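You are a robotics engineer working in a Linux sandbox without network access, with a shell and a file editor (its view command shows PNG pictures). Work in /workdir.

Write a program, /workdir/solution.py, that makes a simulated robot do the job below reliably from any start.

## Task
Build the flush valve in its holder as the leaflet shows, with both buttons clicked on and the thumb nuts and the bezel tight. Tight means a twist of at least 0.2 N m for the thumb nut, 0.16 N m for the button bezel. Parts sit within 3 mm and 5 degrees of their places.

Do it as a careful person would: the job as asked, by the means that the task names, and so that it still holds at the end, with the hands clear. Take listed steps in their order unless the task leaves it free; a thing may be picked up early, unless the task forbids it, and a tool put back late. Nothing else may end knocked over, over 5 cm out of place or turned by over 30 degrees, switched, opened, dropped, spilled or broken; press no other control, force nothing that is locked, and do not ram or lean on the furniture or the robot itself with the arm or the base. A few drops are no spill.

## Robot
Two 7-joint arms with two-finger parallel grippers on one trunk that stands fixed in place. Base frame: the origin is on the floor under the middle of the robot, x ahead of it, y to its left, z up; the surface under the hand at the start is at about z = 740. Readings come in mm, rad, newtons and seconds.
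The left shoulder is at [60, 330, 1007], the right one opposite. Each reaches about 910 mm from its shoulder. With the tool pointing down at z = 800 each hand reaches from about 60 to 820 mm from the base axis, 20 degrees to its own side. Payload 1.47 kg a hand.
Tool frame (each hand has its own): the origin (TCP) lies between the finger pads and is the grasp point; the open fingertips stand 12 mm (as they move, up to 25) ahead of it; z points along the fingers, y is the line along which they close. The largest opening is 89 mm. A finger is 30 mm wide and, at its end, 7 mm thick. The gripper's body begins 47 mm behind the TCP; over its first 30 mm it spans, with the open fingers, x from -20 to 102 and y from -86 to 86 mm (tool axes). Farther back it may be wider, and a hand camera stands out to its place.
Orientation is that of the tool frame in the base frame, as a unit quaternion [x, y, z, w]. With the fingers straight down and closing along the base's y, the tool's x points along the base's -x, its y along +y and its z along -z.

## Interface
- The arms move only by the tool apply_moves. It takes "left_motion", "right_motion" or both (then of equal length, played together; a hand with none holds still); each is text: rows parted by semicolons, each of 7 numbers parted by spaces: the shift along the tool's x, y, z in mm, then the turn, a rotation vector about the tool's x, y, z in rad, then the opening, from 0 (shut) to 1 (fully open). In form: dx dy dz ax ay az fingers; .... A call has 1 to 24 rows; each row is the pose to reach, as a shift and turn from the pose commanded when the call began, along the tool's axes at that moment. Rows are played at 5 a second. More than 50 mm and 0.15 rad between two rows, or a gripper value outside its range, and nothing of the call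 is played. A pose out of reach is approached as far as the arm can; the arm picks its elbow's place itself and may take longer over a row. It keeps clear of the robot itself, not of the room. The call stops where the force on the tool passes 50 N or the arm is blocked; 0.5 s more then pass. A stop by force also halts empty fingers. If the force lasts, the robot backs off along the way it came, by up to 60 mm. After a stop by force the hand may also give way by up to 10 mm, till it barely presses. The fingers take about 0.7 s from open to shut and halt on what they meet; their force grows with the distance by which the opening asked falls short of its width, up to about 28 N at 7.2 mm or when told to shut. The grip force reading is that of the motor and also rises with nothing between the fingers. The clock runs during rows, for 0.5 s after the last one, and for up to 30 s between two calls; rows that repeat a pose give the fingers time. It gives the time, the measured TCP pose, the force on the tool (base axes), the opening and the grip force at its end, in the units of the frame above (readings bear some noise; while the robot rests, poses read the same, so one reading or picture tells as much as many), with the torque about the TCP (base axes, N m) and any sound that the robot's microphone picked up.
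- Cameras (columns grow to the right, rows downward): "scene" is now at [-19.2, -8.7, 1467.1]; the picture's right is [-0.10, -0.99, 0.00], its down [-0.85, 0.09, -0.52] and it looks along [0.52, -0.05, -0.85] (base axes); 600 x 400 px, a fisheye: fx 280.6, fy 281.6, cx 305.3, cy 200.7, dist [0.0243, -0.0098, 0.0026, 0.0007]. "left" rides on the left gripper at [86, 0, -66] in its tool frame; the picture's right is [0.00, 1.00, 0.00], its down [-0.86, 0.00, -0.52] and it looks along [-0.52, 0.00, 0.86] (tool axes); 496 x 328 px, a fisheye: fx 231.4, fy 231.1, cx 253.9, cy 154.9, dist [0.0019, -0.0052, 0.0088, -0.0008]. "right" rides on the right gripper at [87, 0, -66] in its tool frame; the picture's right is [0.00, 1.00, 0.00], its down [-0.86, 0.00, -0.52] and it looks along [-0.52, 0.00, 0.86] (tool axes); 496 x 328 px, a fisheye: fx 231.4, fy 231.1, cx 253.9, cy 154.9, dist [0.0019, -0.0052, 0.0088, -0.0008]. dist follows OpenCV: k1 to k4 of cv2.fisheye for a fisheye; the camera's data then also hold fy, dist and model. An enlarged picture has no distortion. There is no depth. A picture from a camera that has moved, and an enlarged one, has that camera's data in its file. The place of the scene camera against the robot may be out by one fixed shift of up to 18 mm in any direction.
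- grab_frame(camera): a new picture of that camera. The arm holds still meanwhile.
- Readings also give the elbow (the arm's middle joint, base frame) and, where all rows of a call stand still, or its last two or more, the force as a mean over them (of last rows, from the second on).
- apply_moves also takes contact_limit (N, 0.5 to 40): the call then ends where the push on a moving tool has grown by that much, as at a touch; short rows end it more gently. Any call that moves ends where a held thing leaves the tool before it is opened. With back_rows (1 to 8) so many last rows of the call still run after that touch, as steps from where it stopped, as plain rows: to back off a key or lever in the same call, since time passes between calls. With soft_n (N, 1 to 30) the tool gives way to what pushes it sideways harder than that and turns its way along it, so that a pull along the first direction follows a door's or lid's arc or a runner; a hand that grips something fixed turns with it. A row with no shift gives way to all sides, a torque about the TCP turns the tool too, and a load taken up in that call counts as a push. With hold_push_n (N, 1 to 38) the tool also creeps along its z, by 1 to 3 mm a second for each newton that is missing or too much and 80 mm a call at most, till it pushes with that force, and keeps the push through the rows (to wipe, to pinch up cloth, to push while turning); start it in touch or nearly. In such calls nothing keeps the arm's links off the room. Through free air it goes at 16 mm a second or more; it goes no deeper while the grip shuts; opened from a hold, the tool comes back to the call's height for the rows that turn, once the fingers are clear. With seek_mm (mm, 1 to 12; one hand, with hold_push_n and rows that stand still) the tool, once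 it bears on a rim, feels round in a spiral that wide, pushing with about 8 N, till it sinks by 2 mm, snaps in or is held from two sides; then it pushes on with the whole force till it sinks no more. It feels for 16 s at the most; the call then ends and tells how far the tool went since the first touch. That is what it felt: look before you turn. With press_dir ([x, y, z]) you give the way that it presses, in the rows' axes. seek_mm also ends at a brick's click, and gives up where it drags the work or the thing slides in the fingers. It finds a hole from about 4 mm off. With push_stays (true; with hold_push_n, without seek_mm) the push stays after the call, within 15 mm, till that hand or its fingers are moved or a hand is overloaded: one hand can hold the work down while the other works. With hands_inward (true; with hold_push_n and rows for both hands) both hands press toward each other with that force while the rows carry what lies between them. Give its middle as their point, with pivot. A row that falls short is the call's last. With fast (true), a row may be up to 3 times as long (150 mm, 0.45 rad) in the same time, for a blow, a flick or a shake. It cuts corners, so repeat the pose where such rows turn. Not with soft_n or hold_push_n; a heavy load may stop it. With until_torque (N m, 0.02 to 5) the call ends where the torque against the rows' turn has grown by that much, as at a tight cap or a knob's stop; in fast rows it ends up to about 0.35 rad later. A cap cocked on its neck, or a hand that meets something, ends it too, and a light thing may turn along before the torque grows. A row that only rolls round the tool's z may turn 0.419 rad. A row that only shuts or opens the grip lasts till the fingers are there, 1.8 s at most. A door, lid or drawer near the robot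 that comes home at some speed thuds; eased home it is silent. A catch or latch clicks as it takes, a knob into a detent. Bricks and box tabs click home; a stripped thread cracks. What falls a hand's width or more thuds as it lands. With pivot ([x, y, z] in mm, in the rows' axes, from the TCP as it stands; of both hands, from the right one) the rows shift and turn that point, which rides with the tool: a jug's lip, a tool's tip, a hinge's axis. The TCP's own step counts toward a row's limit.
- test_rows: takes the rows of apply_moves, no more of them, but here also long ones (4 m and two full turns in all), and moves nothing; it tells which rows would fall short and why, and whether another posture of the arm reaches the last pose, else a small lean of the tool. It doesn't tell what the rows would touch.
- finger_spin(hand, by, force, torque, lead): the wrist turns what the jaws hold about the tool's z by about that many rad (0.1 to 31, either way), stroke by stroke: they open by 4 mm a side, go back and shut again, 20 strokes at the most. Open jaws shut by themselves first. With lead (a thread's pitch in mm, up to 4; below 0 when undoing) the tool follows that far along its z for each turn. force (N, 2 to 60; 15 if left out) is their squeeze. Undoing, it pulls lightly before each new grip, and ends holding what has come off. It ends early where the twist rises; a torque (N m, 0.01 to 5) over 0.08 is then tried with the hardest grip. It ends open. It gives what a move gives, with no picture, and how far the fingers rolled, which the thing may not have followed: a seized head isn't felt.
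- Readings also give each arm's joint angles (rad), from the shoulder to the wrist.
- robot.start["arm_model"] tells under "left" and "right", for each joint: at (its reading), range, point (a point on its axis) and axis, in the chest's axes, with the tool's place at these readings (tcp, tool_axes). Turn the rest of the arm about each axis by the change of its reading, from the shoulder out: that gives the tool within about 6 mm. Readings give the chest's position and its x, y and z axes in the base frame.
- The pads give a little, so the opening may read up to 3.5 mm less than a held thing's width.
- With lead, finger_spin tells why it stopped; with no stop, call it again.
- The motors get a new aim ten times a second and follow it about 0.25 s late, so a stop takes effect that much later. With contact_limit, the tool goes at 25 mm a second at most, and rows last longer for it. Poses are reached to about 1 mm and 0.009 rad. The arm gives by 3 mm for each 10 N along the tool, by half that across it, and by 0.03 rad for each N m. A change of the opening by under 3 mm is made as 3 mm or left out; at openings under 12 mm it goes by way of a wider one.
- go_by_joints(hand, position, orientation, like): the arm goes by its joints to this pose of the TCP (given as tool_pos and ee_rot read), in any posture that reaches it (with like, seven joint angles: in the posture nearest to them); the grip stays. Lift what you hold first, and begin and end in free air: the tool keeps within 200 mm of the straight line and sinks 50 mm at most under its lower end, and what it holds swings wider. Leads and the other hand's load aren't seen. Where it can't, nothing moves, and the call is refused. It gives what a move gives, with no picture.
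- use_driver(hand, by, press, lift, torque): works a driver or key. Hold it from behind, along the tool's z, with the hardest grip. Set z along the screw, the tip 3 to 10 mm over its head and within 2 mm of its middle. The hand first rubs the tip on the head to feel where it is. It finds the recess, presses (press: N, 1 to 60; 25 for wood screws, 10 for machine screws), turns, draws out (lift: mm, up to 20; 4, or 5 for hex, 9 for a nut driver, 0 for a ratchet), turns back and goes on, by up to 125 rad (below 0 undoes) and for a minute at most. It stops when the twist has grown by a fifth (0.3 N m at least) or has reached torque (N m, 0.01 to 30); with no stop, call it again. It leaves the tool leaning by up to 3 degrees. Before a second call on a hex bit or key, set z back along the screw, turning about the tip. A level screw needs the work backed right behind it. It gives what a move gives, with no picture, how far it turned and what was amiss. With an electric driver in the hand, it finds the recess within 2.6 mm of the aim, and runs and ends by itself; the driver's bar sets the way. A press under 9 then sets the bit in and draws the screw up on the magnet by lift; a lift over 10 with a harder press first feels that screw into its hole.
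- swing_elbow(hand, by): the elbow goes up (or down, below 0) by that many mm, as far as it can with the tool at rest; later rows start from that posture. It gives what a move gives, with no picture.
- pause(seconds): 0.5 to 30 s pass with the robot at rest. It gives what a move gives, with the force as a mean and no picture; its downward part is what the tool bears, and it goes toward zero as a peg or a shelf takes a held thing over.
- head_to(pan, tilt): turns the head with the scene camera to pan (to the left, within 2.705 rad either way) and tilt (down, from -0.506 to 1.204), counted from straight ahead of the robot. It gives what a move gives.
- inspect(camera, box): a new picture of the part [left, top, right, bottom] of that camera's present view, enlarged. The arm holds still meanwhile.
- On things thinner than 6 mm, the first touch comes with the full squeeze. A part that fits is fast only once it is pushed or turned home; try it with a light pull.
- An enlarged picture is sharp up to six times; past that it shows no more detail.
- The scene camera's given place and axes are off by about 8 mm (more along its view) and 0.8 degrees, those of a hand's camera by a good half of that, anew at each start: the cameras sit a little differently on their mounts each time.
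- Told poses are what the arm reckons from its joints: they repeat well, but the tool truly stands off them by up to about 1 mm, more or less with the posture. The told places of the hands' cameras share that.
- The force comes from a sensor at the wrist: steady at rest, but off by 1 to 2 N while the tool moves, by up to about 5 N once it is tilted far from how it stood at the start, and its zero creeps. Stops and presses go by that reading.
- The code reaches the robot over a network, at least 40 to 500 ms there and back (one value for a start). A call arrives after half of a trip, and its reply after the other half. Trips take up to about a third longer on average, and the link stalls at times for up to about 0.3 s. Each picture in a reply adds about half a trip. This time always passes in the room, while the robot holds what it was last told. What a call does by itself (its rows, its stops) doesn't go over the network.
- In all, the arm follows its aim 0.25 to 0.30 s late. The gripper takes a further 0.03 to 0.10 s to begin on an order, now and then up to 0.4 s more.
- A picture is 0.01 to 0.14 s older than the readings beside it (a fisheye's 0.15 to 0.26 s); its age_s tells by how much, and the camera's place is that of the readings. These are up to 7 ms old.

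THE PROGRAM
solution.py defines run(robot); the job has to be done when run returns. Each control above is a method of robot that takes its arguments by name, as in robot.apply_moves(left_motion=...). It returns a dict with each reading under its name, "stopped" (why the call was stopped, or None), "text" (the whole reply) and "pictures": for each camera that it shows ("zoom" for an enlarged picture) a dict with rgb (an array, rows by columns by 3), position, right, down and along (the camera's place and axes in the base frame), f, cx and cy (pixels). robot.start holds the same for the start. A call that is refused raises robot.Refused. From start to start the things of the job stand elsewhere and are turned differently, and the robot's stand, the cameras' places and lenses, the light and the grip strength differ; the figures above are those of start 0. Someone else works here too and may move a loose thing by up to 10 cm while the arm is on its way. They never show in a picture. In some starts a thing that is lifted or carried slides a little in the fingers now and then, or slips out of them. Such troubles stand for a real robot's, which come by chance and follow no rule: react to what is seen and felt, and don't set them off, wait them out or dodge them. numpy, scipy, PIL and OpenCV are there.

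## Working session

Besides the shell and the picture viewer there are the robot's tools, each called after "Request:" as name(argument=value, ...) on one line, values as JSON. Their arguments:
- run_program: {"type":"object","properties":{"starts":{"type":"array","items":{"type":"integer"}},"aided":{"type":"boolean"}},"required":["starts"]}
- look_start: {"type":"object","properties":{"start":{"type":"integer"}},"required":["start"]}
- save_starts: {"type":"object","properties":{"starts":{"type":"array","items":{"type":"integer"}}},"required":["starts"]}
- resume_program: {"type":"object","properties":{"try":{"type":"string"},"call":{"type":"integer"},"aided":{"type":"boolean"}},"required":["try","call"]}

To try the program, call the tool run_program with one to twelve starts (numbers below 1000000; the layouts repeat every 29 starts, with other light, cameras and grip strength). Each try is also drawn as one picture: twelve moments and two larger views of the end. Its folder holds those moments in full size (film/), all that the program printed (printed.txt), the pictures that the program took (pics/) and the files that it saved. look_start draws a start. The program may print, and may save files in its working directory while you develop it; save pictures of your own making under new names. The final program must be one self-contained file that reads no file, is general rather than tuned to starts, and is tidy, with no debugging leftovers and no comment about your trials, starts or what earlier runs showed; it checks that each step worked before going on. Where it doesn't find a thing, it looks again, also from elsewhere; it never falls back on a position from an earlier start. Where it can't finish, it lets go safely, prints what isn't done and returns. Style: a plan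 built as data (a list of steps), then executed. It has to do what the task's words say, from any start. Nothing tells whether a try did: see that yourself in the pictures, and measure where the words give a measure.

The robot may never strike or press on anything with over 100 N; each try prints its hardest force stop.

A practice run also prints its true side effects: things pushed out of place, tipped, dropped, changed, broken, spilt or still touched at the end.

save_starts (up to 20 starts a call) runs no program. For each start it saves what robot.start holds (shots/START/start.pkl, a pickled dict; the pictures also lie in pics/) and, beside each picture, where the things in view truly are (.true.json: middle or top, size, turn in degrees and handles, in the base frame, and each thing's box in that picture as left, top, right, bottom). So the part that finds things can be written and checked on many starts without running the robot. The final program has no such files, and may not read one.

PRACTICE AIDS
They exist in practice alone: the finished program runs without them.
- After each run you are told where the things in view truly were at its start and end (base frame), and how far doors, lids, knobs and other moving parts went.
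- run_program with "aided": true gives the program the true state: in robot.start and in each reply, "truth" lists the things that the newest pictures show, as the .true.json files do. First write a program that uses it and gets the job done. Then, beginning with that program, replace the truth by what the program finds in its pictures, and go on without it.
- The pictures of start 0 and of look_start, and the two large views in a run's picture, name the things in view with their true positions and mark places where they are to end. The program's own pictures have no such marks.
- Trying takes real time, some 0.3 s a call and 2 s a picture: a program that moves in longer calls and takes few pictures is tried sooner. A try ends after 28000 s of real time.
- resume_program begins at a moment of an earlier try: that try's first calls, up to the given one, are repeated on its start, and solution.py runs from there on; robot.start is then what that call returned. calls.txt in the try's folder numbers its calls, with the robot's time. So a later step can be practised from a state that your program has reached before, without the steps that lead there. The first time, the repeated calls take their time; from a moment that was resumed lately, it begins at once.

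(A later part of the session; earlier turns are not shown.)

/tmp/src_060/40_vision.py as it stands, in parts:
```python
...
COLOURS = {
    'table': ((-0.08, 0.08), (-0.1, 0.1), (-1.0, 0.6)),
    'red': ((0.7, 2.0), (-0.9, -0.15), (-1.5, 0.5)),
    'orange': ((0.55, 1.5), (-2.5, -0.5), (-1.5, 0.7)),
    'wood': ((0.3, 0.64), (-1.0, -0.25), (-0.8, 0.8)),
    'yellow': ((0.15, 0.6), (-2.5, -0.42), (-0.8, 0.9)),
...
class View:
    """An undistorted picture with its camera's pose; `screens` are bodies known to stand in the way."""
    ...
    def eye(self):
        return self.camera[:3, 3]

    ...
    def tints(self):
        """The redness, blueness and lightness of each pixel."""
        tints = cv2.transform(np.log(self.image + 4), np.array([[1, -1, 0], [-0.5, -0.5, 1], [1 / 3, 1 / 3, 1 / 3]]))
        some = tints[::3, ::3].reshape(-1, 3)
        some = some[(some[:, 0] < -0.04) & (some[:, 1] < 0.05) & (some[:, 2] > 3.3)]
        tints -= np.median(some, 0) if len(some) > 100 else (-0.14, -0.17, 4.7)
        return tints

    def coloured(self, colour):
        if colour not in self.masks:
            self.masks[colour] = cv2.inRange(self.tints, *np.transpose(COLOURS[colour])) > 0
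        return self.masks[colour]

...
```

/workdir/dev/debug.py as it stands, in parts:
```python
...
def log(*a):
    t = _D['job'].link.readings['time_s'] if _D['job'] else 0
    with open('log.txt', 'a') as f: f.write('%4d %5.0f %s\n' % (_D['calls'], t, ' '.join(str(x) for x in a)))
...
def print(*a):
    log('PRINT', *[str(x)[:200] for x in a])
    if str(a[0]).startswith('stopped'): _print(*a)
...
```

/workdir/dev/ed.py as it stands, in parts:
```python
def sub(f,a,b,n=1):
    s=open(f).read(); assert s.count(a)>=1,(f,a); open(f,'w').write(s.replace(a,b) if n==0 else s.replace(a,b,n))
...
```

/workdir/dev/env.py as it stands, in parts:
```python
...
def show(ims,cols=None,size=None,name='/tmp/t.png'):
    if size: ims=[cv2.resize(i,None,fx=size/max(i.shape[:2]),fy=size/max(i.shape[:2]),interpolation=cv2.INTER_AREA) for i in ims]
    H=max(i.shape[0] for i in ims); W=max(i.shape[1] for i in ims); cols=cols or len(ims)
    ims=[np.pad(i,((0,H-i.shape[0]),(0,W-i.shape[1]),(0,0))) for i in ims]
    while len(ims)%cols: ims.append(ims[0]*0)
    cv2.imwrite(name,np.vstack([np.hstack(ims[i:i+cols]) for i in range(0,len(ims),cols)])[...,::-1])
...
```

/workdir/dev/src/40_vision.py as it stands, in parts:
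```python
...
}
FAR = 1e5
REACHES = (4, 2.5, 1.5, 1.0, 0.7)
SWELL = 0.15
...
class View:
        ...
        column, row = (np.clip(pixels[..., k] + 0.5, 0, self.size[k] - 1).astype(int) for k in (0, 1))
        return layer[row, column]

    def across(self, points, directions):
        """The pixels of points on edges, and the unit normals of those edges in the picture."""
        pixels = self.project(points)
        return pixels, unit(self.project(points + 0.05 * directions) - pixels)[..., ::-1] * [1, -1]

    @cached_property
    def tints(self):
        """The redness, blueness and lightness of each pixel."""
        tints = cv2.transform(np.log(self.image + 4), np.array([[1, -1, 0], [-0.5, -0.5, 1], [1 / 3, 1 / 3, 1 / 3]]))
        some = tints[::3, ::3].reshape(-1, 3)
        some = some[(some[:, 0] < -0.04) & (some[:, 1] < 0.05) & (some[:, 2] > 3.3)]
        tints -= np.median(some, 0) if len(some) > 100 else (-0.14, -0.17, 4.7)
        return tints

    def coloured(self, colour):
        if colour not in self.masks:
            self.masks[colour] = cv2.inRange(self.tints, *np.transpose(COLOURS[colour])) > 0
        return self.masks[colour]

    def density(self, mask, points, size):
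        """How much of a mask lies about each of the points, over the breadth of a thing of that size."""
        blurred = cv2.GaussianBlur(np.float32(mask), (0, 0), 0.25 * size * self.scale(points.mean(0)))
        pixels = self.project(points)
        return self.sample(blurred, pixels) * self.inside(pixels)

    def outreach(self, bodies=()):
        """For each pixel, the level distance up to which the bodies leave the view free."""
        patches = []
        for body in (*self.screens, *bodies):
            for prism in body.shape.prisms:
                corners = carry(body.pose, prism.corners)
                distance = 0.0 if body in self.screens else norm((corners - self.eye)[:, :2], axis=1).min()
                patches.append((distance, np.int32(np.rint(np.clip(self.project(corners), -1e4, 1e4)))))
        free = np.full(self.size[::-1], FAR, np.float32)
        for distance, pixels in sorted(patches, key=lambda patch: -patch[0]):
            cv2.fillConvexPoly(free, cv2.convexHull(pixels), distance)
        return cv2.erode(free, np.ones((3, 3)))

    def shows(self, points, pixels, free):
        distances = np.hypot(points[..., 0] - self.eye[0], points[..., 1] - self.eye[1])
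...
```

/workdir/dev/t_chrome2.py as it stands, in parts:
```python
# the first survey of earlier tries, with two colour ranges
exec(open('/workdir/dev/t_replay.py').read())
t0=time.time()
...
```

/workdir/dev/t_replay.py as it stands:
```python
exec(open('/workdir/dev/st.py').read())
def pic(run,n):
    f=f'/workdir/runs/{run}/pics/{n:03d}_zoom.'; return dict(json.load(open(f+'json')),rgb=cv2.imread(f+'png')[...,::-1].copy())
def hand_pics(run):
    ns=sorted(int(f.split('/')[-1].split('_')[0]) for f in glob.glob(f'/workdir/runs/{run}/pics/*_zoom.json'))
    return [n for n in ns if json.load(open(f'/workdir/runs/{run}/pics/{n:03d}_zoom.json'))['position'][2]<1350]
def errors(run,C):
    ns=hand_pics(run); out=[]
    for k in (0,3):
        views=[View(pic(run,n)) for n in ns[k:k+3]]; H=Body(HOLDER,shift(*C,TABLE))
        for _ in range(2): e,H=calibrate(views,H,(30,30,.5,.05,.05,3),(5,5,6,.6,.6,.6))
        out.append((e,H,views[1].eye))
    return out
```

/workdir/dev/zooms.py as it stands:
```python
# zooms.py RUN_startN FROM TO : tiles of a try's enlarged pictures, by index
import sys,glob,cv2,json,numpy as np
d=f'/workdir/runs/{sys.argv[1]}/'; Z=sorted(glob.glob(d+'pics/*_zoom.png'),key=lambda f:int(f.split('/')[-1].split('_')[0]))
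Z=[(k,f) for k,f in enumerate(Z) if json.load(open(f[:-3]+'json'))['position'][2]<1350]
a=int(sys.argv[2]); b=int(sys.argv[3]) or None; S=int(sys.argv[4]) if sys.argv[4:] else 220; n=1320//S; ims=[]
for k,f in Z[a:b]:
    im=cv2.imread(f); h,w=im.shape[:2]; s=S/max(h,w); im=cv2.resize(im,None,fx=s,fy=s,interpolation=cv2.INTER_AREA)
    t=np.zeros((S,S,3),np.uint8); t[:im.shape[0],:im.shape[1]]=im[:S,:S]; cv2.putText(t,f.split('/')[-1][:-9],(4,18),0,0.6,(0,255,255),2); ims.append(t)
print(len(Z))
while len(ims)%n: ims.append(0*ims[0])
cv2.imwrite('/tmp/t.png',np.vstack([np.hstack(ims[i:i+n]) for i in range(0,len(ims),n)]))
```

View /tmp/t.png

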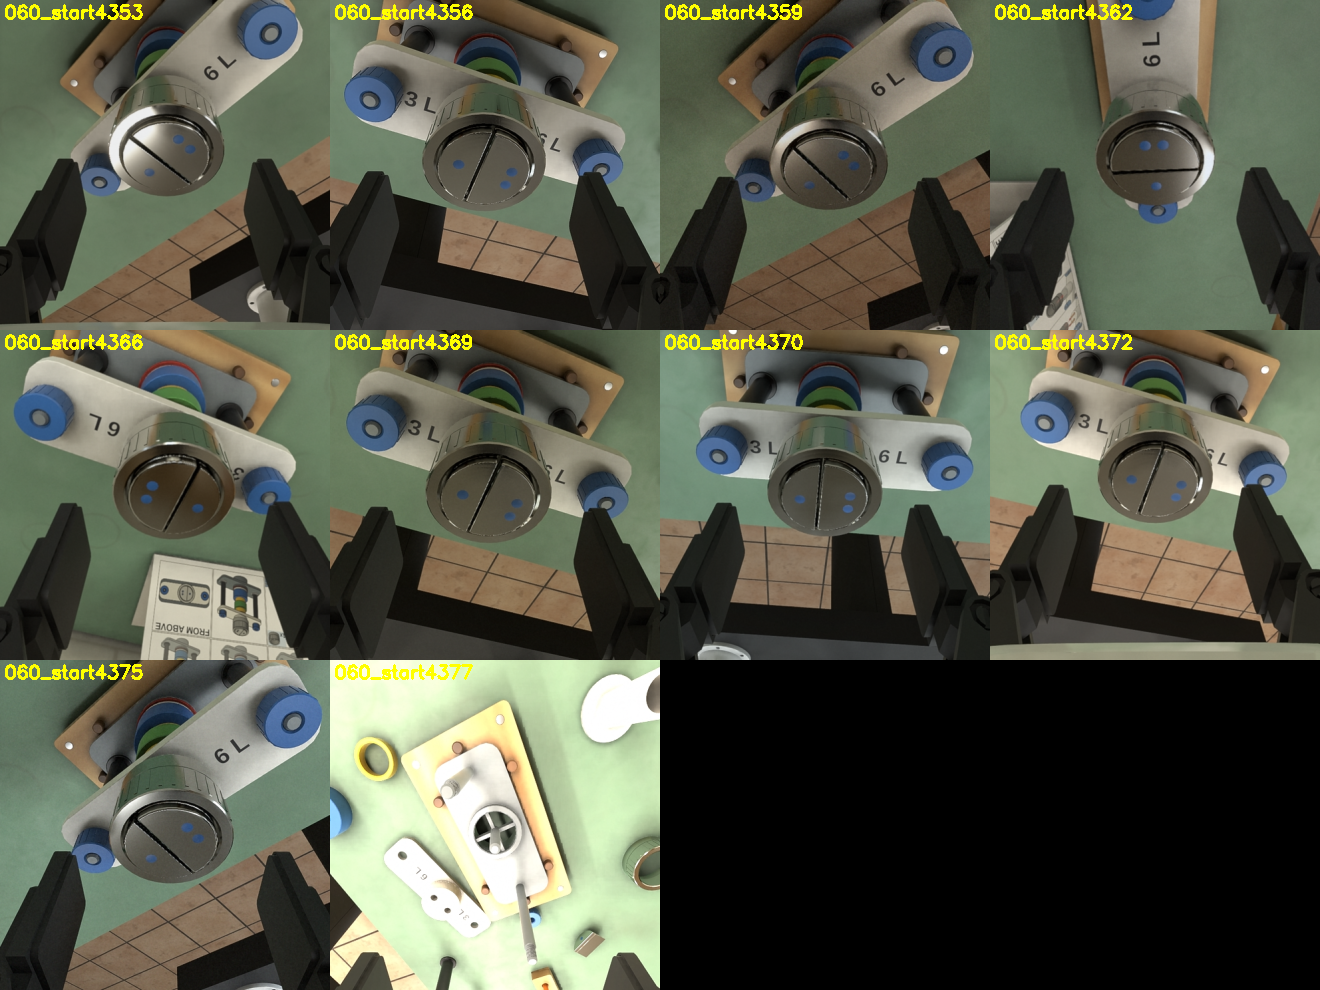

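```bash
cd /workdir; python dev/zooms.py 060_start4362 -26 -14 220; cp /tmp/t.png /tmp/a.png; python dev/zooms.py 060_start4375 -36 -24 220; python -c "
import cv2,numpy as np
cv2.imwrite('/tmp/t.png',np.vstack([cv2.imread('/tmp/a.png'),cv2.imread('/tmp/t.png')]))"
python - <<'E'
import cv2,glob,numpy as np
rows=[]
for d in sorted(glob.glob('/workdir/shots/*/')):
    r=[]
    for c in ('left','right','scene'):
        f=glob.glob(d+f'pics/000_{c}.png')
        if not f: continue
        im=cv2.imread(f[0])[...,::-1].astype(float)
        l=np.log(im+4); m=(l[...,0]-l[...,1]<-0.04)&(l[...,2]-(l[...,0]+l[...,1])/2<0.05)&(l.mean(-1)>3.3)
        r.append(int(np.median(im[m][:,1])) if m.sum()>100 else -1)
    rows.append((d.split('/')[-2],r))
A=np.array([r for _,r in rows if len(r)==3]); print(len(A))
for k in range(3): print(np.sort(A[:,k]))
E
```

```text
133
140
40
[ 83  90 100 101 103 104 105 105 108 112 114 115 118 120 120 122 122 123
 123 123 125 125 126 126 128 129 129 131 131 133 133 134 135 136 142 146
 146 147 148 151]
[ 95  97  99 101 104 107 111 112 112 113 114 115 116 116 117 117 118 119
 119 119 120 120 120 121 121 123 126 127 127 128 129 131 133 137 137 138
 140 143 147 171]
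[ 99 101 107 108 108 109 109 111 111 112 112 113 113 113 113 114 116 117
 117 117 117 119 120 120 121 121 122 123 124 127 128 129 130 130 133 134
 137 139 149 172]
```

View /tmp/t.png

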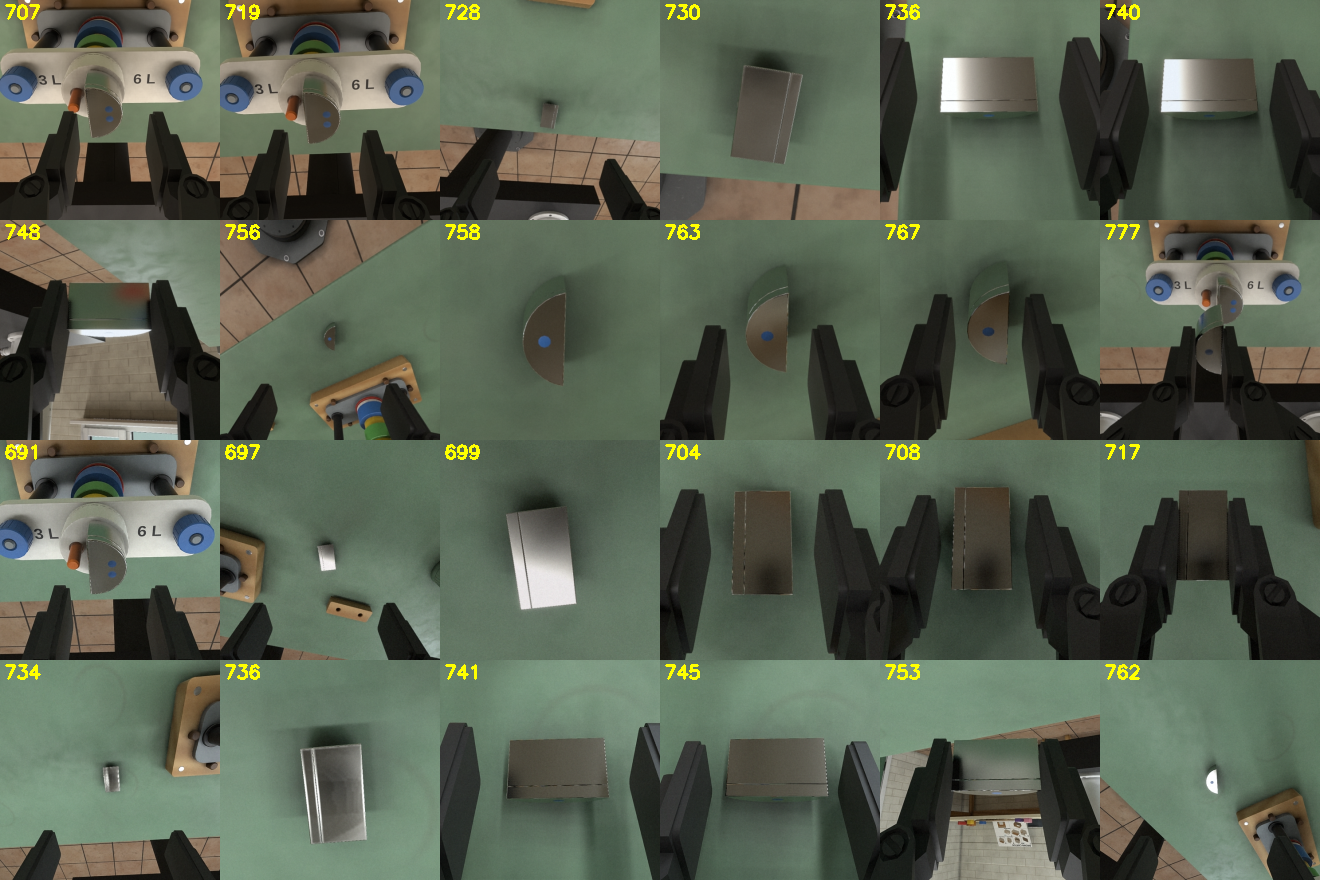

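```bash
cd /workdir; cat > /tmp/d.py <<'E'
exec(open('/workdir/dev/t_replay.py').read())
run='060_start4377'
ns=hand_pics(run); print(ns)
for n in ns[:9]:
    v=View(pic(run,n)); im=v.image.reshape(-1,3)[::7]
    crit=(3,10,1.0); _,lab,c=cv2.kmeans(np.float32(im),10,None,crit,2,cv2.KMEANS_PP_CENTERS)
    cnt=np.bincount(lab.ravel()); o=np.argsort(-cnt)
    raw=np.log(v.image[0,0]+4)@np.array([[1, -1, 0], [-0.5, -0.5, 1], [1 / 3, 1 / 3, 1 / 3]]).T
    print(n,v.eye.round(),'ref',(raw-v.tints[0,0]).round(2),'table share %.2f'%v.coloured('table').mean(),[(tuple(np.int32(c[k])),round(cnt[k]/len(im),2)) for k in o[:7]].__repr__().replace('np.int32','').replace('np.float64',''))
show([View(pic(run,n)).rgb for n in ns[:6]],cols=3,size=440)
E
python /tmp/d.py; grep -n "coloured(\|tints" dev/src/*.py | grep -v 40_vision
```

```text
[21, 26, 31, 44, 49, 54, 71, 76, 81, 93, 98, 102, 123, 128, 132, 144, 148, 153, 171, 175, 180, 191, 195, 199]
21 [ 646.   21. 1055.] ref [-0.12 -0.19  4.6 ] table share 0.63 [(((101), (114), (89)), (0.36)), (((86), (97), (74)), (0.27)), (((124), (125), (112)), (0.07)), (((65), (67), (53)), (0.07)), (((133), (103), (74)), (0.07)), (((27), (28), (21)), (0.05)), (((164), (129), (87)), (0.05))]
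26 [ 661.  143. 1052.] ref [-0.12 -0.19  4.63] table share 0.61 [(((113), (124), (100)), (0.25)), (((98), (111), (86)), (0.24)), (((87), (94), (73)), (0.16)), (((26), (26), (19)), (0.07)), (((64), (63), (48)), (0.07)), (((144), (113), (81)), (0.06)), (((174), (137), (91)), (0.05))]
31 [ 539.  157. 1053.] ref [-0.12 -0.19  4.56] table share 0.64 [(((89), (101), (78)), (0.3)), (((101), (111), (90)), (0.3)), (((78), (83), (64)), (0.14)), (((160), (124), (78)), (0.05)), (((200), (188), (168)), (0.05)), (((58), (60), (44)), (0.04)), (((132), (101), (64)), (0.04))]
44 [ 559.   15. 1050.] ref [-0.12 -0.17  5.4 ] table share 0.53 [(((214), (241), (191)), (0.21)), (((232), (253), (204)), (0.21)), (((249), (252), (224)), (0.15)), (((254), (254), (253)), (0.15)), (((193), (210), (171)), (0.1)), (((171), (178), (142)), (0.05)), (((84), (85), (72)), (0.04))]
49 [ 673.   59. 1052.] ref [-0.11 -0.17  5.39] table share 0.56 [(((215), (241), (194)), (0.29)), (((242), (253), (216)), (0.21)), (((253), (254), (251)), (0.13)), (((190), (210), (170)), (0.12)), (((253), (247), (186)), (0.07)), (((166), (169), (138)), (0.05)), (((78), (79), (64)), (0.04))]
54 [ 630.  173. 1052.] ref [-0.11 -0.17  5.37] table share 0.59 [(((203), (229), (183)), (0.2)), (((223), (247), (200)), (0.19)), (((244), (252), (218)), (0.16)), (((181), (199), (161)), (0.11)), (((254), (254), (252)), (0.11)), (((253), (247), (181)), (0.08)), (((67), (65), (52)), (0.06))]
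71 [ 646.   22. 1053.] ref [-0.12 -0.19  4.69] table share 0.63 [(((115), (128), (103)), (0.31)), (((101), (115), (90)), (0.23)), (((90), (99), (77)), (0.13)), (((147), (114), (82)), (0.07)), (((153), (148), (135)), (0.05)), (((182), (143), (96)), (0.05)), (((77), (79), (62)), (0.05))]
76 [ 660.  145. 1053.] ref [-0.12 -0.19  4.52] table share 0.62 [(((98), (109), (88)), (0.29)), (((85), (96), (74)), (0.25)), (((74), (80), (62)), (0.12)), (((22), (22), (16)), (0.07)), (((129), (100), (71)), (0.06)), (((54), (54), (40)), (0.06)), (((121), (120), (111)), (0.05))]
81 [ 538.  158. 1053.] ref [-0.12 -0.19  4.64] table share 0.64 [(((106), (119), (94)), (0.37)), (((93), (105), (82)), (0.24)), (((82), (87), (67)), (0.1)), (((212), (199), (178)), (0.05)), (((173), (135), (85)), (0.05)), (((128), (125), (115)), (0.04)), (((173), (163), (144)), (0.04))]
dev/src/60_table.py:22:        self.backdrop = None  # the tints of the view from which they were charted
dev/src/60_table.py:59:        self.backdrop, pixels = view.tints, view.project(self.cells)
dev/src/60_table.py:60:        plain = view.coloured('table') | (view.outreach(self.things()) < FAR)
dev/src/60_table.py:88:            places = on_bare_top(view, shape, near_colour(view, view.coloured(shape.colour), shape, places), others)
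dev/src/60_table.py:123:        mask = view.coloured(shape.colour).copy()
dev/src/60_table.py:126:            mask &= cv2.dilate(np.uint8(covered), np.ones((5, 5))) * view.coloured(colour) == 0
dev/src/60_table.py:132:        changed = np.array([norm(now - then, axis=1) > 0.25 for now, then in zip(overview.tints, self.backdrop)])
```

View /tmp/t.png

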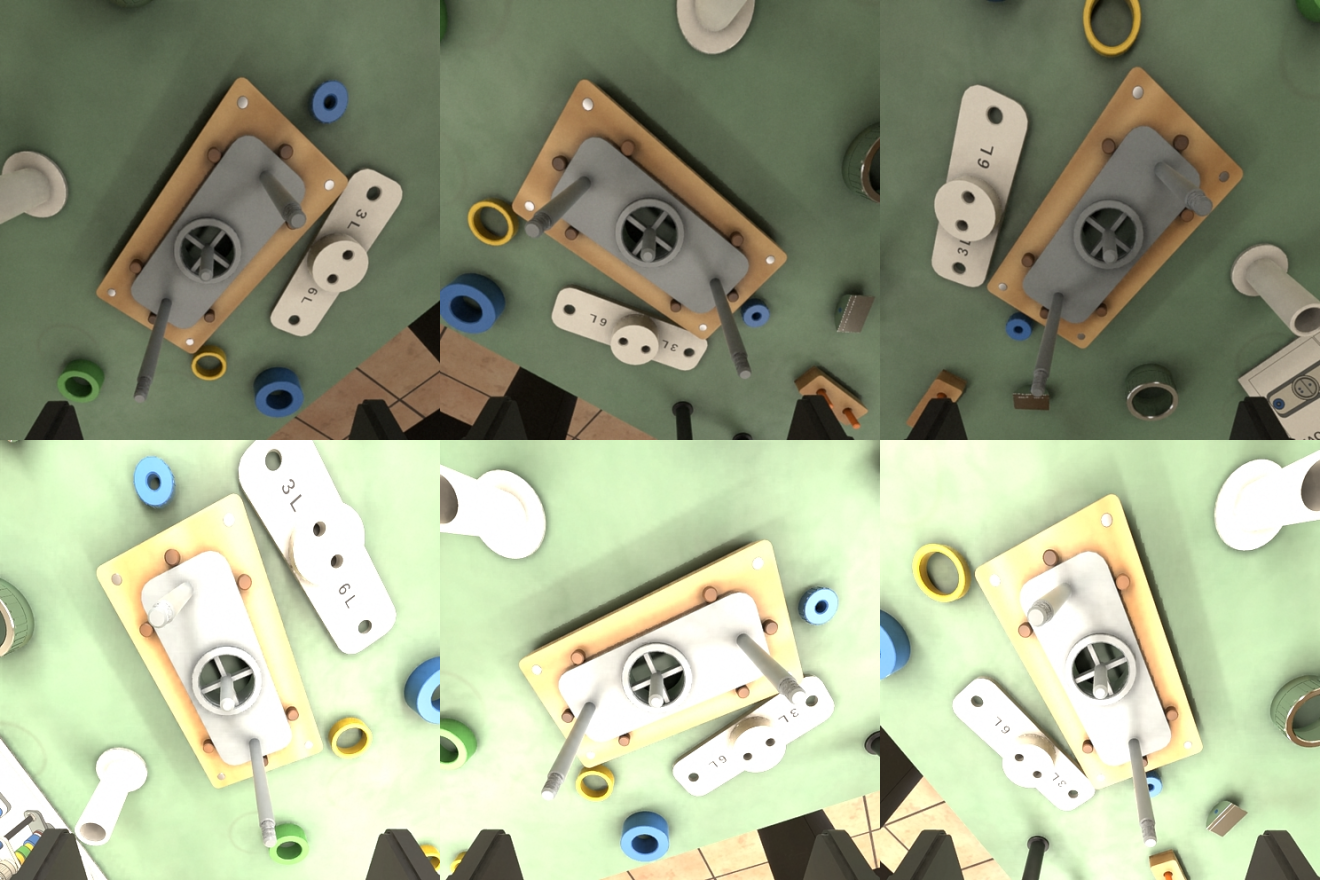

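```bash
cd /workdir; cat dev/ed.py; cat > /tmp/e.py <<'E'
exec(open('/workdir/dev/ed.py').read())
sub(V,"""FAR = 1e5
""","""TINTS = np.array([[1, -1, 0], [-0.5, -0.5, 1], [1 / 3, 1 / 3, 1 / 3]])
OVEREXPOSED = 4.95  # the table top's lightness from which on the colours of the parts begin to saturate
EXCESSES = ((0.1, 0.1, 0.1), (0.2, 0.0, 0.2), (0.35, 0.1, 0.35), (0.5, 0.2, 0.5))  # what saturation may cut off
FAR = 1e5
""")
sub(V,'''    @cached_property
    def tints(self):
        """The redness, blueness and lightness of each pixel."""
        tints = cv2.transform(np.log(self.image + 4), np.array([[1, -1, 0], [-0.5, -0.5, 1], [1 / 3, 1 / 3, 1 / 3]]))
        some = tints[::3, ::3].reshape(-1, 3)
        some = some[(some[:, 0] < -0.04) & (some[:, 1] < 0.05) & (some[:, 2] > 3.3)]
        tints -= np.median(some, 0) if len(some) > 100 else (-0.14, -0.17, 4.7)
        return tints

    def coloured(self, colour):
        if colour not in self.masks:
            self.masks[colour] = cv2.inRange(self.tints, *np.transpose(COLOURS[colour])) > 0
        return self.masks[colour]
''','''    @cached_property
    def ground(self):
        """The redness, blueness and lightness of the table top."""
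        some = cv2.transform(np.log(self.image[::3, ::3] + 4), TINTS).reshape(-1, 3)
        some = some[(some[:, 0] < -0.04) & (some[:, 1] < 0.05) & (some[:, 2] > 3.3)]
        return np.median(some, 0) if len(some) > 100 else (-0.14, -0.17, 4.7)

    @cached_property
    def tints(self):
        """The redness, blueness and lightness of each pixel."""
        tints = cv2.transform(np.log(self.image + 4), TINTS)
        tints -= self.ground
        return tints

    def coloured(self, colour):
        """The pixels that have a colour, or may have it beyond the limit of an overexposed picture."""
        if colour not in self.masks:
            low, high = np.transpose(COLOURS[colour])
            mask = self.masks[colour] = cv2.inRange(self.tints, low, high) > 0
            if self.ground[2] > OVEREXPOSED:
                saturated = self.image > 247
                partly = saturated.any(-1) & ~saturated.all(-1)
                for excess in EXCESSES:
                    tints = self.tints[partly] + np.float32(saturated[partly]) @ np.float32(TINTS * excess).T
                    mask[partly] |= ((low <= tints) & (tints <= high)).all(1)
        return self.masks[colour]
''')
E
python /tmp/e.py; cat dev/env.py; cat dev/build.py; sed -n 1,175p dev/src/60_table.py
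```

```text
def sub(f,a,b,n=1):
    s=open(f).read(); assert s.count(a)>=1,(f,a); open(f,'w').write(s.replace(a,b) if n==0 else s.replace(a,b,n))
def between(f,a,b,new):
    s=open(f).read(); i=s.index(a); j=s.index(b,i+1) if b else len(s); open(f,'w').write(s[:i]+new+s[j:])
R='/workdir/dev/src/'
G,S,GR,V,A,T,PL,J,P=[R+n+'.py' for n in ('20_geom','30_shapes','35_gripper','40_vision','50_arm','60_table','70_planner','80_job','90_plan')]; D='/workdir/dev/debug.py'
import glob,sys,time
sys.path.insert(0,'/workdir/dev')
for _f in sorted(glob.glob(__import__('os').environ.get('SRC','/workdir/dev/src')+'/*.py')): exec(compile(open(_f).read(),_f,'exec'))
np.set_printoptions(precision=2,suppress=True,linewidth=170)
def draw(view,bodies,scale=1.0,others=(),col=(255,0,255),im=None):
    if im is None: im=cv2.resize(view.rgb,None,fx=scale,fy=scale,interpolation=cv2.INTER_CUBIC)
    for b in bodies:
        P,_=b.edges(view.eye,[*view.screens,*[o for o in others if o is not b]])
        for u,v in (view.project(P)+.5)*scale-.5:
            u,v=int(round(u)),int(round(v))
            if 0<=u<im.shape[1]-1 and 0<=v<im.shape[0]-1: im[v:v+1+(scale>1.5),u:u+1+(scale>1.5)]=col
    return im
def show(ims,cols=None,size=None,name='/tmp/t.png'):
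    if size: ims=[cv2.resize(i,None,fx=size/max(i.shape[:2]),fy=size/max(i.shape[:2]),interpolation=cv2.INTER_AREA) for i in ims]
    H=max(i.shape[0] for i in ims); W=max(i.shape[1] for i in ims); cols=cols or len(ims)
    ims=[np.pad(i,((0,H-i.shape[0]),(0,W-i.shape[1]),(0,0))) for i in ims]
    while len(ims)%cols: ims.append(ims[0]*0)
    cv2.imwrite(name,np.vstack([np.hstack(ims[i:i+cols]) for i in range(0,len(ims),cols)])[...,::-1])
def quat_pose(p,R):
    T=shift(*p); T[:3,:3]=R; return T
def yaw_of(T): return np.degrees(np.arctan2(T[1,0],T[0,0]))
STARTS=(1,2,3,5,7,9,10,12,13,16,17,18)
def all_truth(D):
    T={}
    for d in D:
        for t in d['truth']: T[(t['name'],tuple(t['centre']))]=t
    return list(T.values())
def holder_xy(T): return np.mean([t['centre'][:2] for t in T if 'rod' in t['name']],0)+[30,285]
import sys,glob,pickle,base64,zlib
# build.py [final] | [stop=N] [resume=RUN:STEP]
args=dict(a.split('=') if '=' in a else (a,1) for a in sys.argv[1:])
s=''.join(open(f).read() for f in sorted(glob.glob('/workdir/dev/src/*.py')))
if 'final' not in args:
    d=open('/workdir/dev/debug.py').read()
    if 'stop' in args: d=d.replace('_STOP = None','_STOP = '+args['stop'])
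    if 'resume' in args:
        run,step=args['resume'].split(':'); f=glob.glob(f'/workdir/runs/{run}*/state{int(step):02d}.pkl')[0]; b=open(f,'rb').read()
        print(f,'call',pickle.loads(b)['calls']); d=d.replace('_RESUME = None','_RESUME = %r'%base64.b64encode(zlib.compress(b)))
    s+=d
    if 'extra' in args: s+=open('/workdir/dev/'+args['extra']).read()
compile(s,'solution.py','exec'); open('/workdir/solution.py','w').write(s); print(len(s.split('\n')),'lines')


# ---------------------------------------------------------------- what is on the table

CLEAR = 0.7  # the rating above which one view is proof enough


class Table:
    """What is known of the things on the table, and of the room between them."""

    CELL = 10.0
    CENTRE, HALF_X, HALF_Y = (650, 0), 500, 750

    def __init__(self, needed):
        self.needed = needed  # how many things of each shape there are
        self.block = None
        self.built = {}       # for each step that is done, the part as it sits in the valve
        self.loose = []
        self.clutter = []     # the leaflet, the wall and whatever else stands behind the work
        self.cells = grid(self.CENTRE, self.HALF_X, self.HALF_Y, self.CELL)
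        self.open = None      # the cells that are table top
        self.backdrop = None  # the tints of the view from which they were charted
        self.doubt = 0.0      # how much speaks for the buttons having been taken for each other

    @property
    def frame(self):
        return self.block.pose

    def things(self, without=None):
        return [body for body in (self.block, *self.built.values(), *self.loose) if body is not without]

    def obstacles(self, without=None):
        return self.things(without) + self.clutter

    def of(self, shape):
        return [body for body in self.loose if body.shape is shape]

    def missing(self, shape):
        return self.needed[shape] - sum(body.shape is shape for body in (*self.loose, *self.built.values()))

    def next_for(self, step):
        """The part to use for a step: near its place, and surely what it seems."""
        goal = self.frame @ step.place
        return min(self.of(step.shape), key=lambda body: apart(body.pose, goal) - 100 * body.rating, default=None)

    def swap(self, old, *new):
        self.loose = [body for body in self.loose if body is not old] + list(new)

    def settle(self, step, sunk=False):
        """Notes a part as on its seat."""
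        self.built[step] = step.body(raised(self.frame, -step.sinks if sunk else 0))

    def skew(self, step):
        """How far a part of the valve is turned from the way it should face."""
        return untwist(inv(step.body(self.frame).pose) @ self.built[step].pose)[5]

    def chart(self, view, smallest):
        """Maps the table top. Whatever is not known, and larger than `smallest`, counts as a tall obstacle."""
        self.backdrop, pixels = view.tints, view.project(self.cells)
        plain = view.coloured('table') | (view.outreach(self.things()) < FAR)
        strange = ~(view.inside(pixels) & view.sample(plain, pixels))
        strange = np.uint8(strange).reshape(int(2 * self.HALF_Y / self.CELL) + 1, -1)
        strange = cv2.morphologyEx(strange, cv2.MORPH_CLOSE, np.ones((3, 3)))
        self.open = cv2.morphologyEx(strange, cv2.MORPH_OPEN, np.ones((int(smallest / self.CELL) | 1,) * 2)) == 0
        cells = self.cells[~self.open.ravel() & (self.cells[:, 0] > self.block.origin[0] + 110)]
        self.clutter = []
        for y in range(-650, 650, 50):
            behind = cells[(cells[:, 1] >= y) & (cells[:, 1] <= y + 50), 0]
            if len(behind):
                screen = Prism(box(behind.min() - 5, behind.min() + 400, y, y + 50), 0, 270)
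                self.clutter.append(Body(Shape('clutter', [screen]), shift(z=TABLE)))

    def on_top(self, places, border):
        """Those of the places that are on the table top and at least `border` inside its open part."""
        inside = cv2.distanceTransform(np.pad(np.uint8(self.open), 1), cv2.DIST_L2, 5)[1:-1, 1:-1] * self.CELL
        cell = np.rint((places[:, :2] - self.cells[0, :2]) / self.CELL).astype(int)
        column, row = np.clip(cell, 0, np.array(inside.shape[::-1]) - 1).T
        return places[inside[row, column] > border]

    def slots(self):
        """Where the rods stand in their rack."""
        return [carry(rack.pose, [0, SLOT_Y * end, 4]) for rack in self.of(RACK) for end in ENDS]

    def look_for(self, view, shape, count, others, fallen=False, least=0.42):
        """Up to `count` things of a shape that the view shows besides the others, the surest first."""
        places = self.on_top(grid(self.CENTRE, self.HALF_X, self.HALF_Y, 4 if shape is BRIDGE else 3), 15)
        if shape.colour == 'chrome':
            places = on_bare_top(view, shape, near_colour(view, view.coloured(shape.colour), shape, places), others)
        found = [] if shape is ROD else find(view, shape, places, others, count, least=least)
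        for slot in self.slots() if shape is ROD else ():
            found += find(view, ROD, grid(slot, 2, 2, 1, slot[2]), others + found, 1, [(0, 0)], least - 0.1)
        if fallen and not shape.period:
            found += find(view, shape, places, others, count, attitudes_of(shape, True), least)
        return sorted(found, key=lambda body: -body.rating)[:count]

    def gather(self, view, fallen=False, least=0.42):
        """Adds the things that are missing and show in the view."""
        for family in FAMILIES:
            found = [body for shape in family if self.missing(shape) > 0
                     for body in self.look_for(view, shape, self.missing(shape) + len(family) // 3,
                                               self.things(), fallen, least)]
            for body in sorted(found, key=lambda body: -body.rating):
                if self.missing(body.shape) > 0 and not any(overlap(body, other) for other in self.loose):
                    self.loose.append(body)

    def sort_buttons(self, view):
        """The two buttons look much alike. They swap names as soon as all the views so far speak for that."""
        buttons = [body for body in self.loose if body.shape in TWINS]
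        for body in buttons:
            others, places = self.things(body), grid(body.middle, 14, 14, 2, body.bounds[0][2])
            if in_plain_view(view, body, others):
                own, twin = (max([0.4] + [merit(view, seen, others) for seen in find(view, shape, places, others)])
                             for shape in (body.shape, TWINS[body.shape]))
                self.doubt += twin - own
        if self.doubt > 0 and not any(step.shape in TWINS for step in self.built):
            self.doubt = -self.doubt
            for body in buttons:
                place, twin = shift(*body.middle[:2], body.bounds[0][2]), TWINS[body.shape]
                self.swap(body, Body(twin, place @ twin.resting(*attitude(body.pose))))

    def strays(self, view, shape):
        """The pixels that have a shape's colour and that no known part accounts for; less surely on the grey base."""
        mask = view.coloured(shape.colour).copy()
        for colour in {body.shape.colour for body in self.things()} - {''}:
            covered = view.outreach([body for body in self.things() if body.shape.colour == colour]) < FAR
            mask &= cv2.dilate(np.uint8(covered), np.ones((5, 5))) * view.coloured(colour) == 0
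        return mask * np.where(view.outreach([Body(BASE, self.frame)]) < FAR, 0.4, 1.0)

    def clues(self, overview, shape):
        """Places at which the head sees a shape, or stray colour of it, above all where it showed none before."""
        seen = [body.middle for body in self.look_for(overview, shape, 1, self.things(), fallen=True)]
        changed = np.array([norm(now - then, axis=1) > 0.25 for now, then in zip(overview.tints, self.backdrop)])
        places = self.on_top(grid(self.CENTRE, self.HALF_X, 560, self.CELL, TABLE + 15), 0)
        amounts = overview.density(self.strays(overview, shape) * (0.1 + changed), places, shape.size)
        return seen + peaks(places, amounts / (1 + (norm(places - self.block.origin, axis=1) / 400) ** 2), 3, 90, 0.015)

    def examine(self, views, shape, place):
        """Adds a missing part, however it lies, if several views show it about a place."""
        middles = levels(self.on_top(grid(place, 120, 120, 6), 0)[:, :2], TABLE + np.arange(5, 200, 6))
        masks = [self.strays(view, shape) for view in views]
        amounts = np.mean([view.density(mask == 1, middles, shape.size) ** 0.5 for view, mask in zip(views, masks)], 0)
        found = [find_perched(views, masks, shape, middle, self.things())
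                 for middle in peaks(middles, amounts, 4, 0.7 * shape.size, 0.15)]
        found = [body for body in found if body.rating > 0.52 and len(self.on_top(body.middle[None], 15))]
        self.loose += sorted(found, key=lambda body: -body.rating)[:1]

    def spot(self, view, body, within, least=0.45, faith=0.12):
        """The thing as the view shows it near its known place, if it does; `faith` is that it has stayed as it was."""
        others, (yaw, tilt) = self.things(body), attitude(body.pose)
        turns = body.shape.period or 10 < abs(tilt) < 170
        attitudes = [(yaw, tilt)] + (attitudes_of(body.shape, True) if turns else
                                     [(yaw, 180 - abs(tilt))] * (180 in body.shape.rests))
        places = grid(body.middle, within, within, max(1, within / 7), body.bounds[0][2])
        found = find(view, body.shape, places, others, 1, attitudes, least)
        stayed = fit(view, body, (3, 3, 0, 0, 0, 5 if turns else 0), others)
        stayed.rating = view.support(stayed, others)
        if stayed.rating > least + 0.15:
            found.append(stayed)
        return max(found, key=lambda seen: merit(view, seen, others) * (1 + faith * alike(seen, body)), default=None)

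    def refresh(self, view, wanted=None):
        """Brings up to date the things in a view; gives the wanted one anew, or None if it isn't there."""
        result = None
        for body in [body for family in FAMILIES for shape in family for body in self.of(shape)]:
            if body is not wanted and not in_plain_view(view, body, self.things(body)):
                continue
            near = self.spot(view, body, 14)
            found = [near] if near else self.look_for(view, body.shape, 1, self.things(body), True, CLEAR)
            if body is wanted:
                self.swap(body, *found)
                result = found[0] if found else None
            elif found and found[0].rating > CLEAR:
                self.swap(body, *found)
        self.gather(view, True, CLEAR)
        self.sort_buttons(view)
```

```bash
cd /workdir; ls runs | tr '\n' ' '; echo; for d in runs/*/; do n=$(ls $d/v*.pkl 2>/dev/null | wc -l); [ $n -gt 0 ] && echo -n "$(basename $d):$n "; done; echo; f=$(ls runs/059*/log.txt | head -1); cut -c1-150 $f | awk '{k=$3; c[k]++; if (c[k]<=2) print}' | head -50
```

```text
002_start1 003_start0 004_start0 005_start0 006_start0 007_start0 008_start0 009_start0 010_start0 011_start0 012_start0 013_start0 014_start0 015_start0 016_start0 017_start0 018_start0 019_start0 020_start0 021_start17 021_start18 021_start9 022_start1 022_start10 022_start12 022_start13 022_start16 022_start2 022_start3 022_start5 022_start7 023_start5 024_start0 024_start2 025_start0 026_start0 027_start0 027_start2 028_start0 029_start0 029_start2 030_start1 030_start13 030_start3 030_start4 030_start5 030_start9 031_start5 032_start5 033_start3 034_start1 034_start11 034_start14 034_start17 034_start18 034_start19 034_start3 034_start4 034_start5 034_start6 034_start8 034_start9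 035_start5 036_start5 037_start5 038_start4 039_start9 040_start0 040_start10 040_start12 040_start13 040_start14 040_start15 040_start16 040_start2 040_start6 040_start7 041_start1 041_start11 041_start17 041_start18 041_start19 041_start3 041_start4 041_start5 041_start8 041_start9 042_start1 043_start1 043_start11 043_start12 043_start15 043_start17 043_start18 043_start19 043_start3 043_start4 043_start5 043_start8 043_start9 044_start1 044_start11 044_start17 044_start18 044_start19 044_start3 044_start4 044_start5 044_start8 044_start9 045_start5 046_start0 046_start10 046_start12 046_start13 046_start14 046_start15 046_start16 046_start2 046_start6 046_start7 047_start29 047_start31 047_start35 047_start36 047_start39 047_start41 047_start42 047_start43 047_start44 047_start45 048_start18 048_start29 048_start30 048_start32 048_start33 048_start34 048_start35 048_start41 048_start42 048_start43 049_start35 050_start20 050_start21 050_start22 050_start23 050_start24 050_start25 050_start26 050_start27 050_start28 050_start37 051_start24 052_start24 053_start20 053_start22 053_start25 053_start49 054_start38 054_start40 054_start46 054_start48 054_start51 054_start60 054_start65 054_start68 054_start73 054_start74 055_start60 056_start100 056_start1027 056_start203 056_start306 056_start409 056_start512 056_start615 056_start718 056_start821 056_start924 057_start1451 057_start1452 057_start1454 057_start1455 057_start1457 057_start1458 057_start1460 057_start1461 057_start1464 057_start1465 057_start1467 057_start1468 058_start2030 058_start2031 058_start2035 058_start2042 058_start2043 058_start2050 058_start2051 058_start2053 058_start2054 058_start2056 058_start2057 058_start2058 059_start2042 059_start2050 059_start2903 059_start2906 059_start2909 059_start2912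 059_start2916 059_start2919 059_start2920 059_start2922 059_start2925 059_start2927 060_start4353 060_start4356 060_start4359 060_start4362 060_start4366 060_start4369 060_start4370 060_start4372 060_start4375 060_start4377 
024_start0:19 024_start2:18 027_start0:46 027_start2:30 029_start0:105 029_start2:103 030_start1:106 030_start13:132 030_start3:126 030_start4:102 030_start5:38 030_start9:88 034_start1:108 034_start11:110 034_start14:3 034_start17:127 034_start18:124 034_start19:125 034_start3:125 034_start4:129 034_start5:57 034_start6:110 034_start8:123 034_start9:134 038_start4:46 039_start9:20 040_start0:127 040_start10:124 040_start12:201 040_start13:129 040_start14:130 040_start15:47 040_start16:179 040_start2:124 040_start6:128 040_start7:123 041_start1:23 041_start11:55 041_start17:90 041_start18:53 041_start19:19 041_start3:52 041_start4:192 041_start5:24 041_start8:144 041_start9:25 043_start1:47 043_start11:268 043_start12:218 043_start15:132 043_start17:178 043_start18:177 043_start19:50 043_start3:52 043_start4:179 043_start5:20 043_start8:3 043_start9:204 044_start1:135 044_start11:130 044_start17:129 044_start18:110 044_start19:130 044_start3:136 044_start4:134 044_start5:170 044_start8:125 044_start9:158 045_start5:30 046_start0:259 046_start10:418 046_start12:155 046_start13:201 046_start14:88 046_start15:180 046_start16:151 046_start2:254 046_start6:209 046_start7:95 047_start29:14 047_start31:125 047_start35:14 047_start36:125 047_start39:125 047_start41:41 047_start42:52 047_start43:63 047_start44:125 047_start45:130 048_start18:129 048_start29:125 048_start30:134 048_start32:130 048_start33:131 048_start34:130 048_start35:127 048_start41:131 048_start42:150 048_start43:122 049_start35:22 053_start20:47 053_start22:49 053_start25:50 053_start49:49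 054_start38:138 054_start40:138 054_start46:131 054_start48:143 054_start51:141 054_start60:139 054_start65:127 054_start68:126 054_start73:128 054_start74:131 055_start60:49 059_start2042:116 059_start2050:137 059_start2903:130 059_start2906:118 059_start2909:108 059_start2912:104 059_start2916:128 059_start2919:88 059_start2920:124 059_start2922:123 059_start2925:108 059_start2927:121 
   1     1 STEP 0 find the holder and the parts real 1
  26    45     test_rows {} | None F None w None  ['right hand would fall short: row 2 (row 2: the arm would meet the other arm; short by 111.0 mm and
  42    70 holder [594.8  -3.8 740. ] [ 0.1 -0. ] [array([-1.9, -1.6,  2.3,  0.1,  0. ,  0.1]), array([2.8, 4.4, 3. , 0. , 0.3, 0.1])] [-0.7 -8.3 -9.1
  42    70   doubt -0.03
  42    70 survey [] missing ['push rod']
  42    70 PRINT done: find the holder and the parts
  43    89 STEP 1 make room about the holder real 171
  43    89 PRINT done: make room about the holder
  45    90     test_rows {} | None F None w None  ['left hand would fall short: row 5, 6, 7 (row 5: the arm would meet the other arm; short by 75.0 mm
  49    99   choose left [565.1 154.7 771. ] h-30 t0.0 w20/34 -> [594.8   1.2 813. ] h-45 t0.0 cost 2.1 FINAL 5.5s
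  53   105   refresh valve seal [565.5 153.3 740. ] rot[-0. -0. -0.] r0.97 truth [566.0, 153.0, 748.0] y-26.0 t0 z740.0
  54   105   choose left [565.5 153.3 771. ] h-30 t0.0 w20/34 -> [594.8   1.2 813. ] h-45 t-0.0 cost 2.1 FINAL 1.2s
  54   105 TAKE L0
  58   109   spot valve seal [565.8 153.8 740. ] rot[-0. -0. -0.] r0.98
  62   114   spot valve seal [565.7 153.6 740. ] rot[-0. -0. -0.] r0.95
  70   124   held valve seal [593.3   3.5 860.8] rot[  0.1   0.7 -14.7] r0.87 d [-3.3  0.   3.1 -0.3 -1.  -0. ] truth [596.0, 1.0, 872.0] y-40.0 t0 z8
  70   124   sight valve base [-0.1 -1.  -0.3] yaw -0.1 sup 0.91
  74   128   held valve seal [595.1  -0.5 834.7] rot[ -0.4   0.3 -14.8] r0.86 d [ 0.4  0.3 -0.8 -0.6  0.2  0. ] truth [597.0, -3.0, 845.0] y-40.0 t1 z
  74   128   sight valve base [ 0.  -1.1  0.1] yaw -0.1 sup 0.92
  77   132     apply_moves {'contact_limit': 5} | [597.4, -2.3, 860.4] F [0.1, 0.3, 0.2] w 18.9 stopped in row 6 (left hand): TOUCH's li []
  78   138     apply_moves {'hold_push_n': 36, 'seek_mm': 3, 'press_dir': [-0.010545680935098417, 0.02166188561099089, 0.9997097335353856]} | [594.5, 
  80   145   slide True err [ 0.5 -0.4  0.6] bottom [591.7   2.7 777.9] F [3.2, -1.0, 0.3]
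  84   149   seat 0.3 valve seal [593.6   0.8 782.3] rot[-0.   0.2  0.1] r0.95 truth [594.0, 0.0, 790.0] y-37.0 t0 z782.0
  92   162   refresh overflow tube [775.3  31.7 739.4] rot[ 0. -0.  0.] r0.86 truth [776.0, 29.0, 789.0] y-155.0 t0 z740.0
  93   162 TAKE R30
 116   193   slide True err [-0.1 -0.6 -0.3] bottom [593.6   2.  787.8] F [0.0, 0.5, -0.3]
 120   197   seat 0.2 overflow tube [593.5   1.9 786.2] rot[ 0.1 -0.2  0.1] r0.95 truth [594.0, 0.0, 835.0] y-154.0 t0 z786.0
 312   467   doubt -0.36
 429   681     finger_spin {'hand': 'right', 'by': 12.6, 'lead': 1.25, 'torque': 0.3} | [595.5, 63.8, 911.1] F [-1.0, 1.0, 0.1] w 38.4  ['fingers roll
 431   732     finger_spin {'hand': 'right', 'by': 12.6, 'lead': 1.25, 'torque': 0.3} | [595.7, 63.1, 911.5] F [-0.8, 0.7, 0.2] w 38.4  ['fingers roll
```

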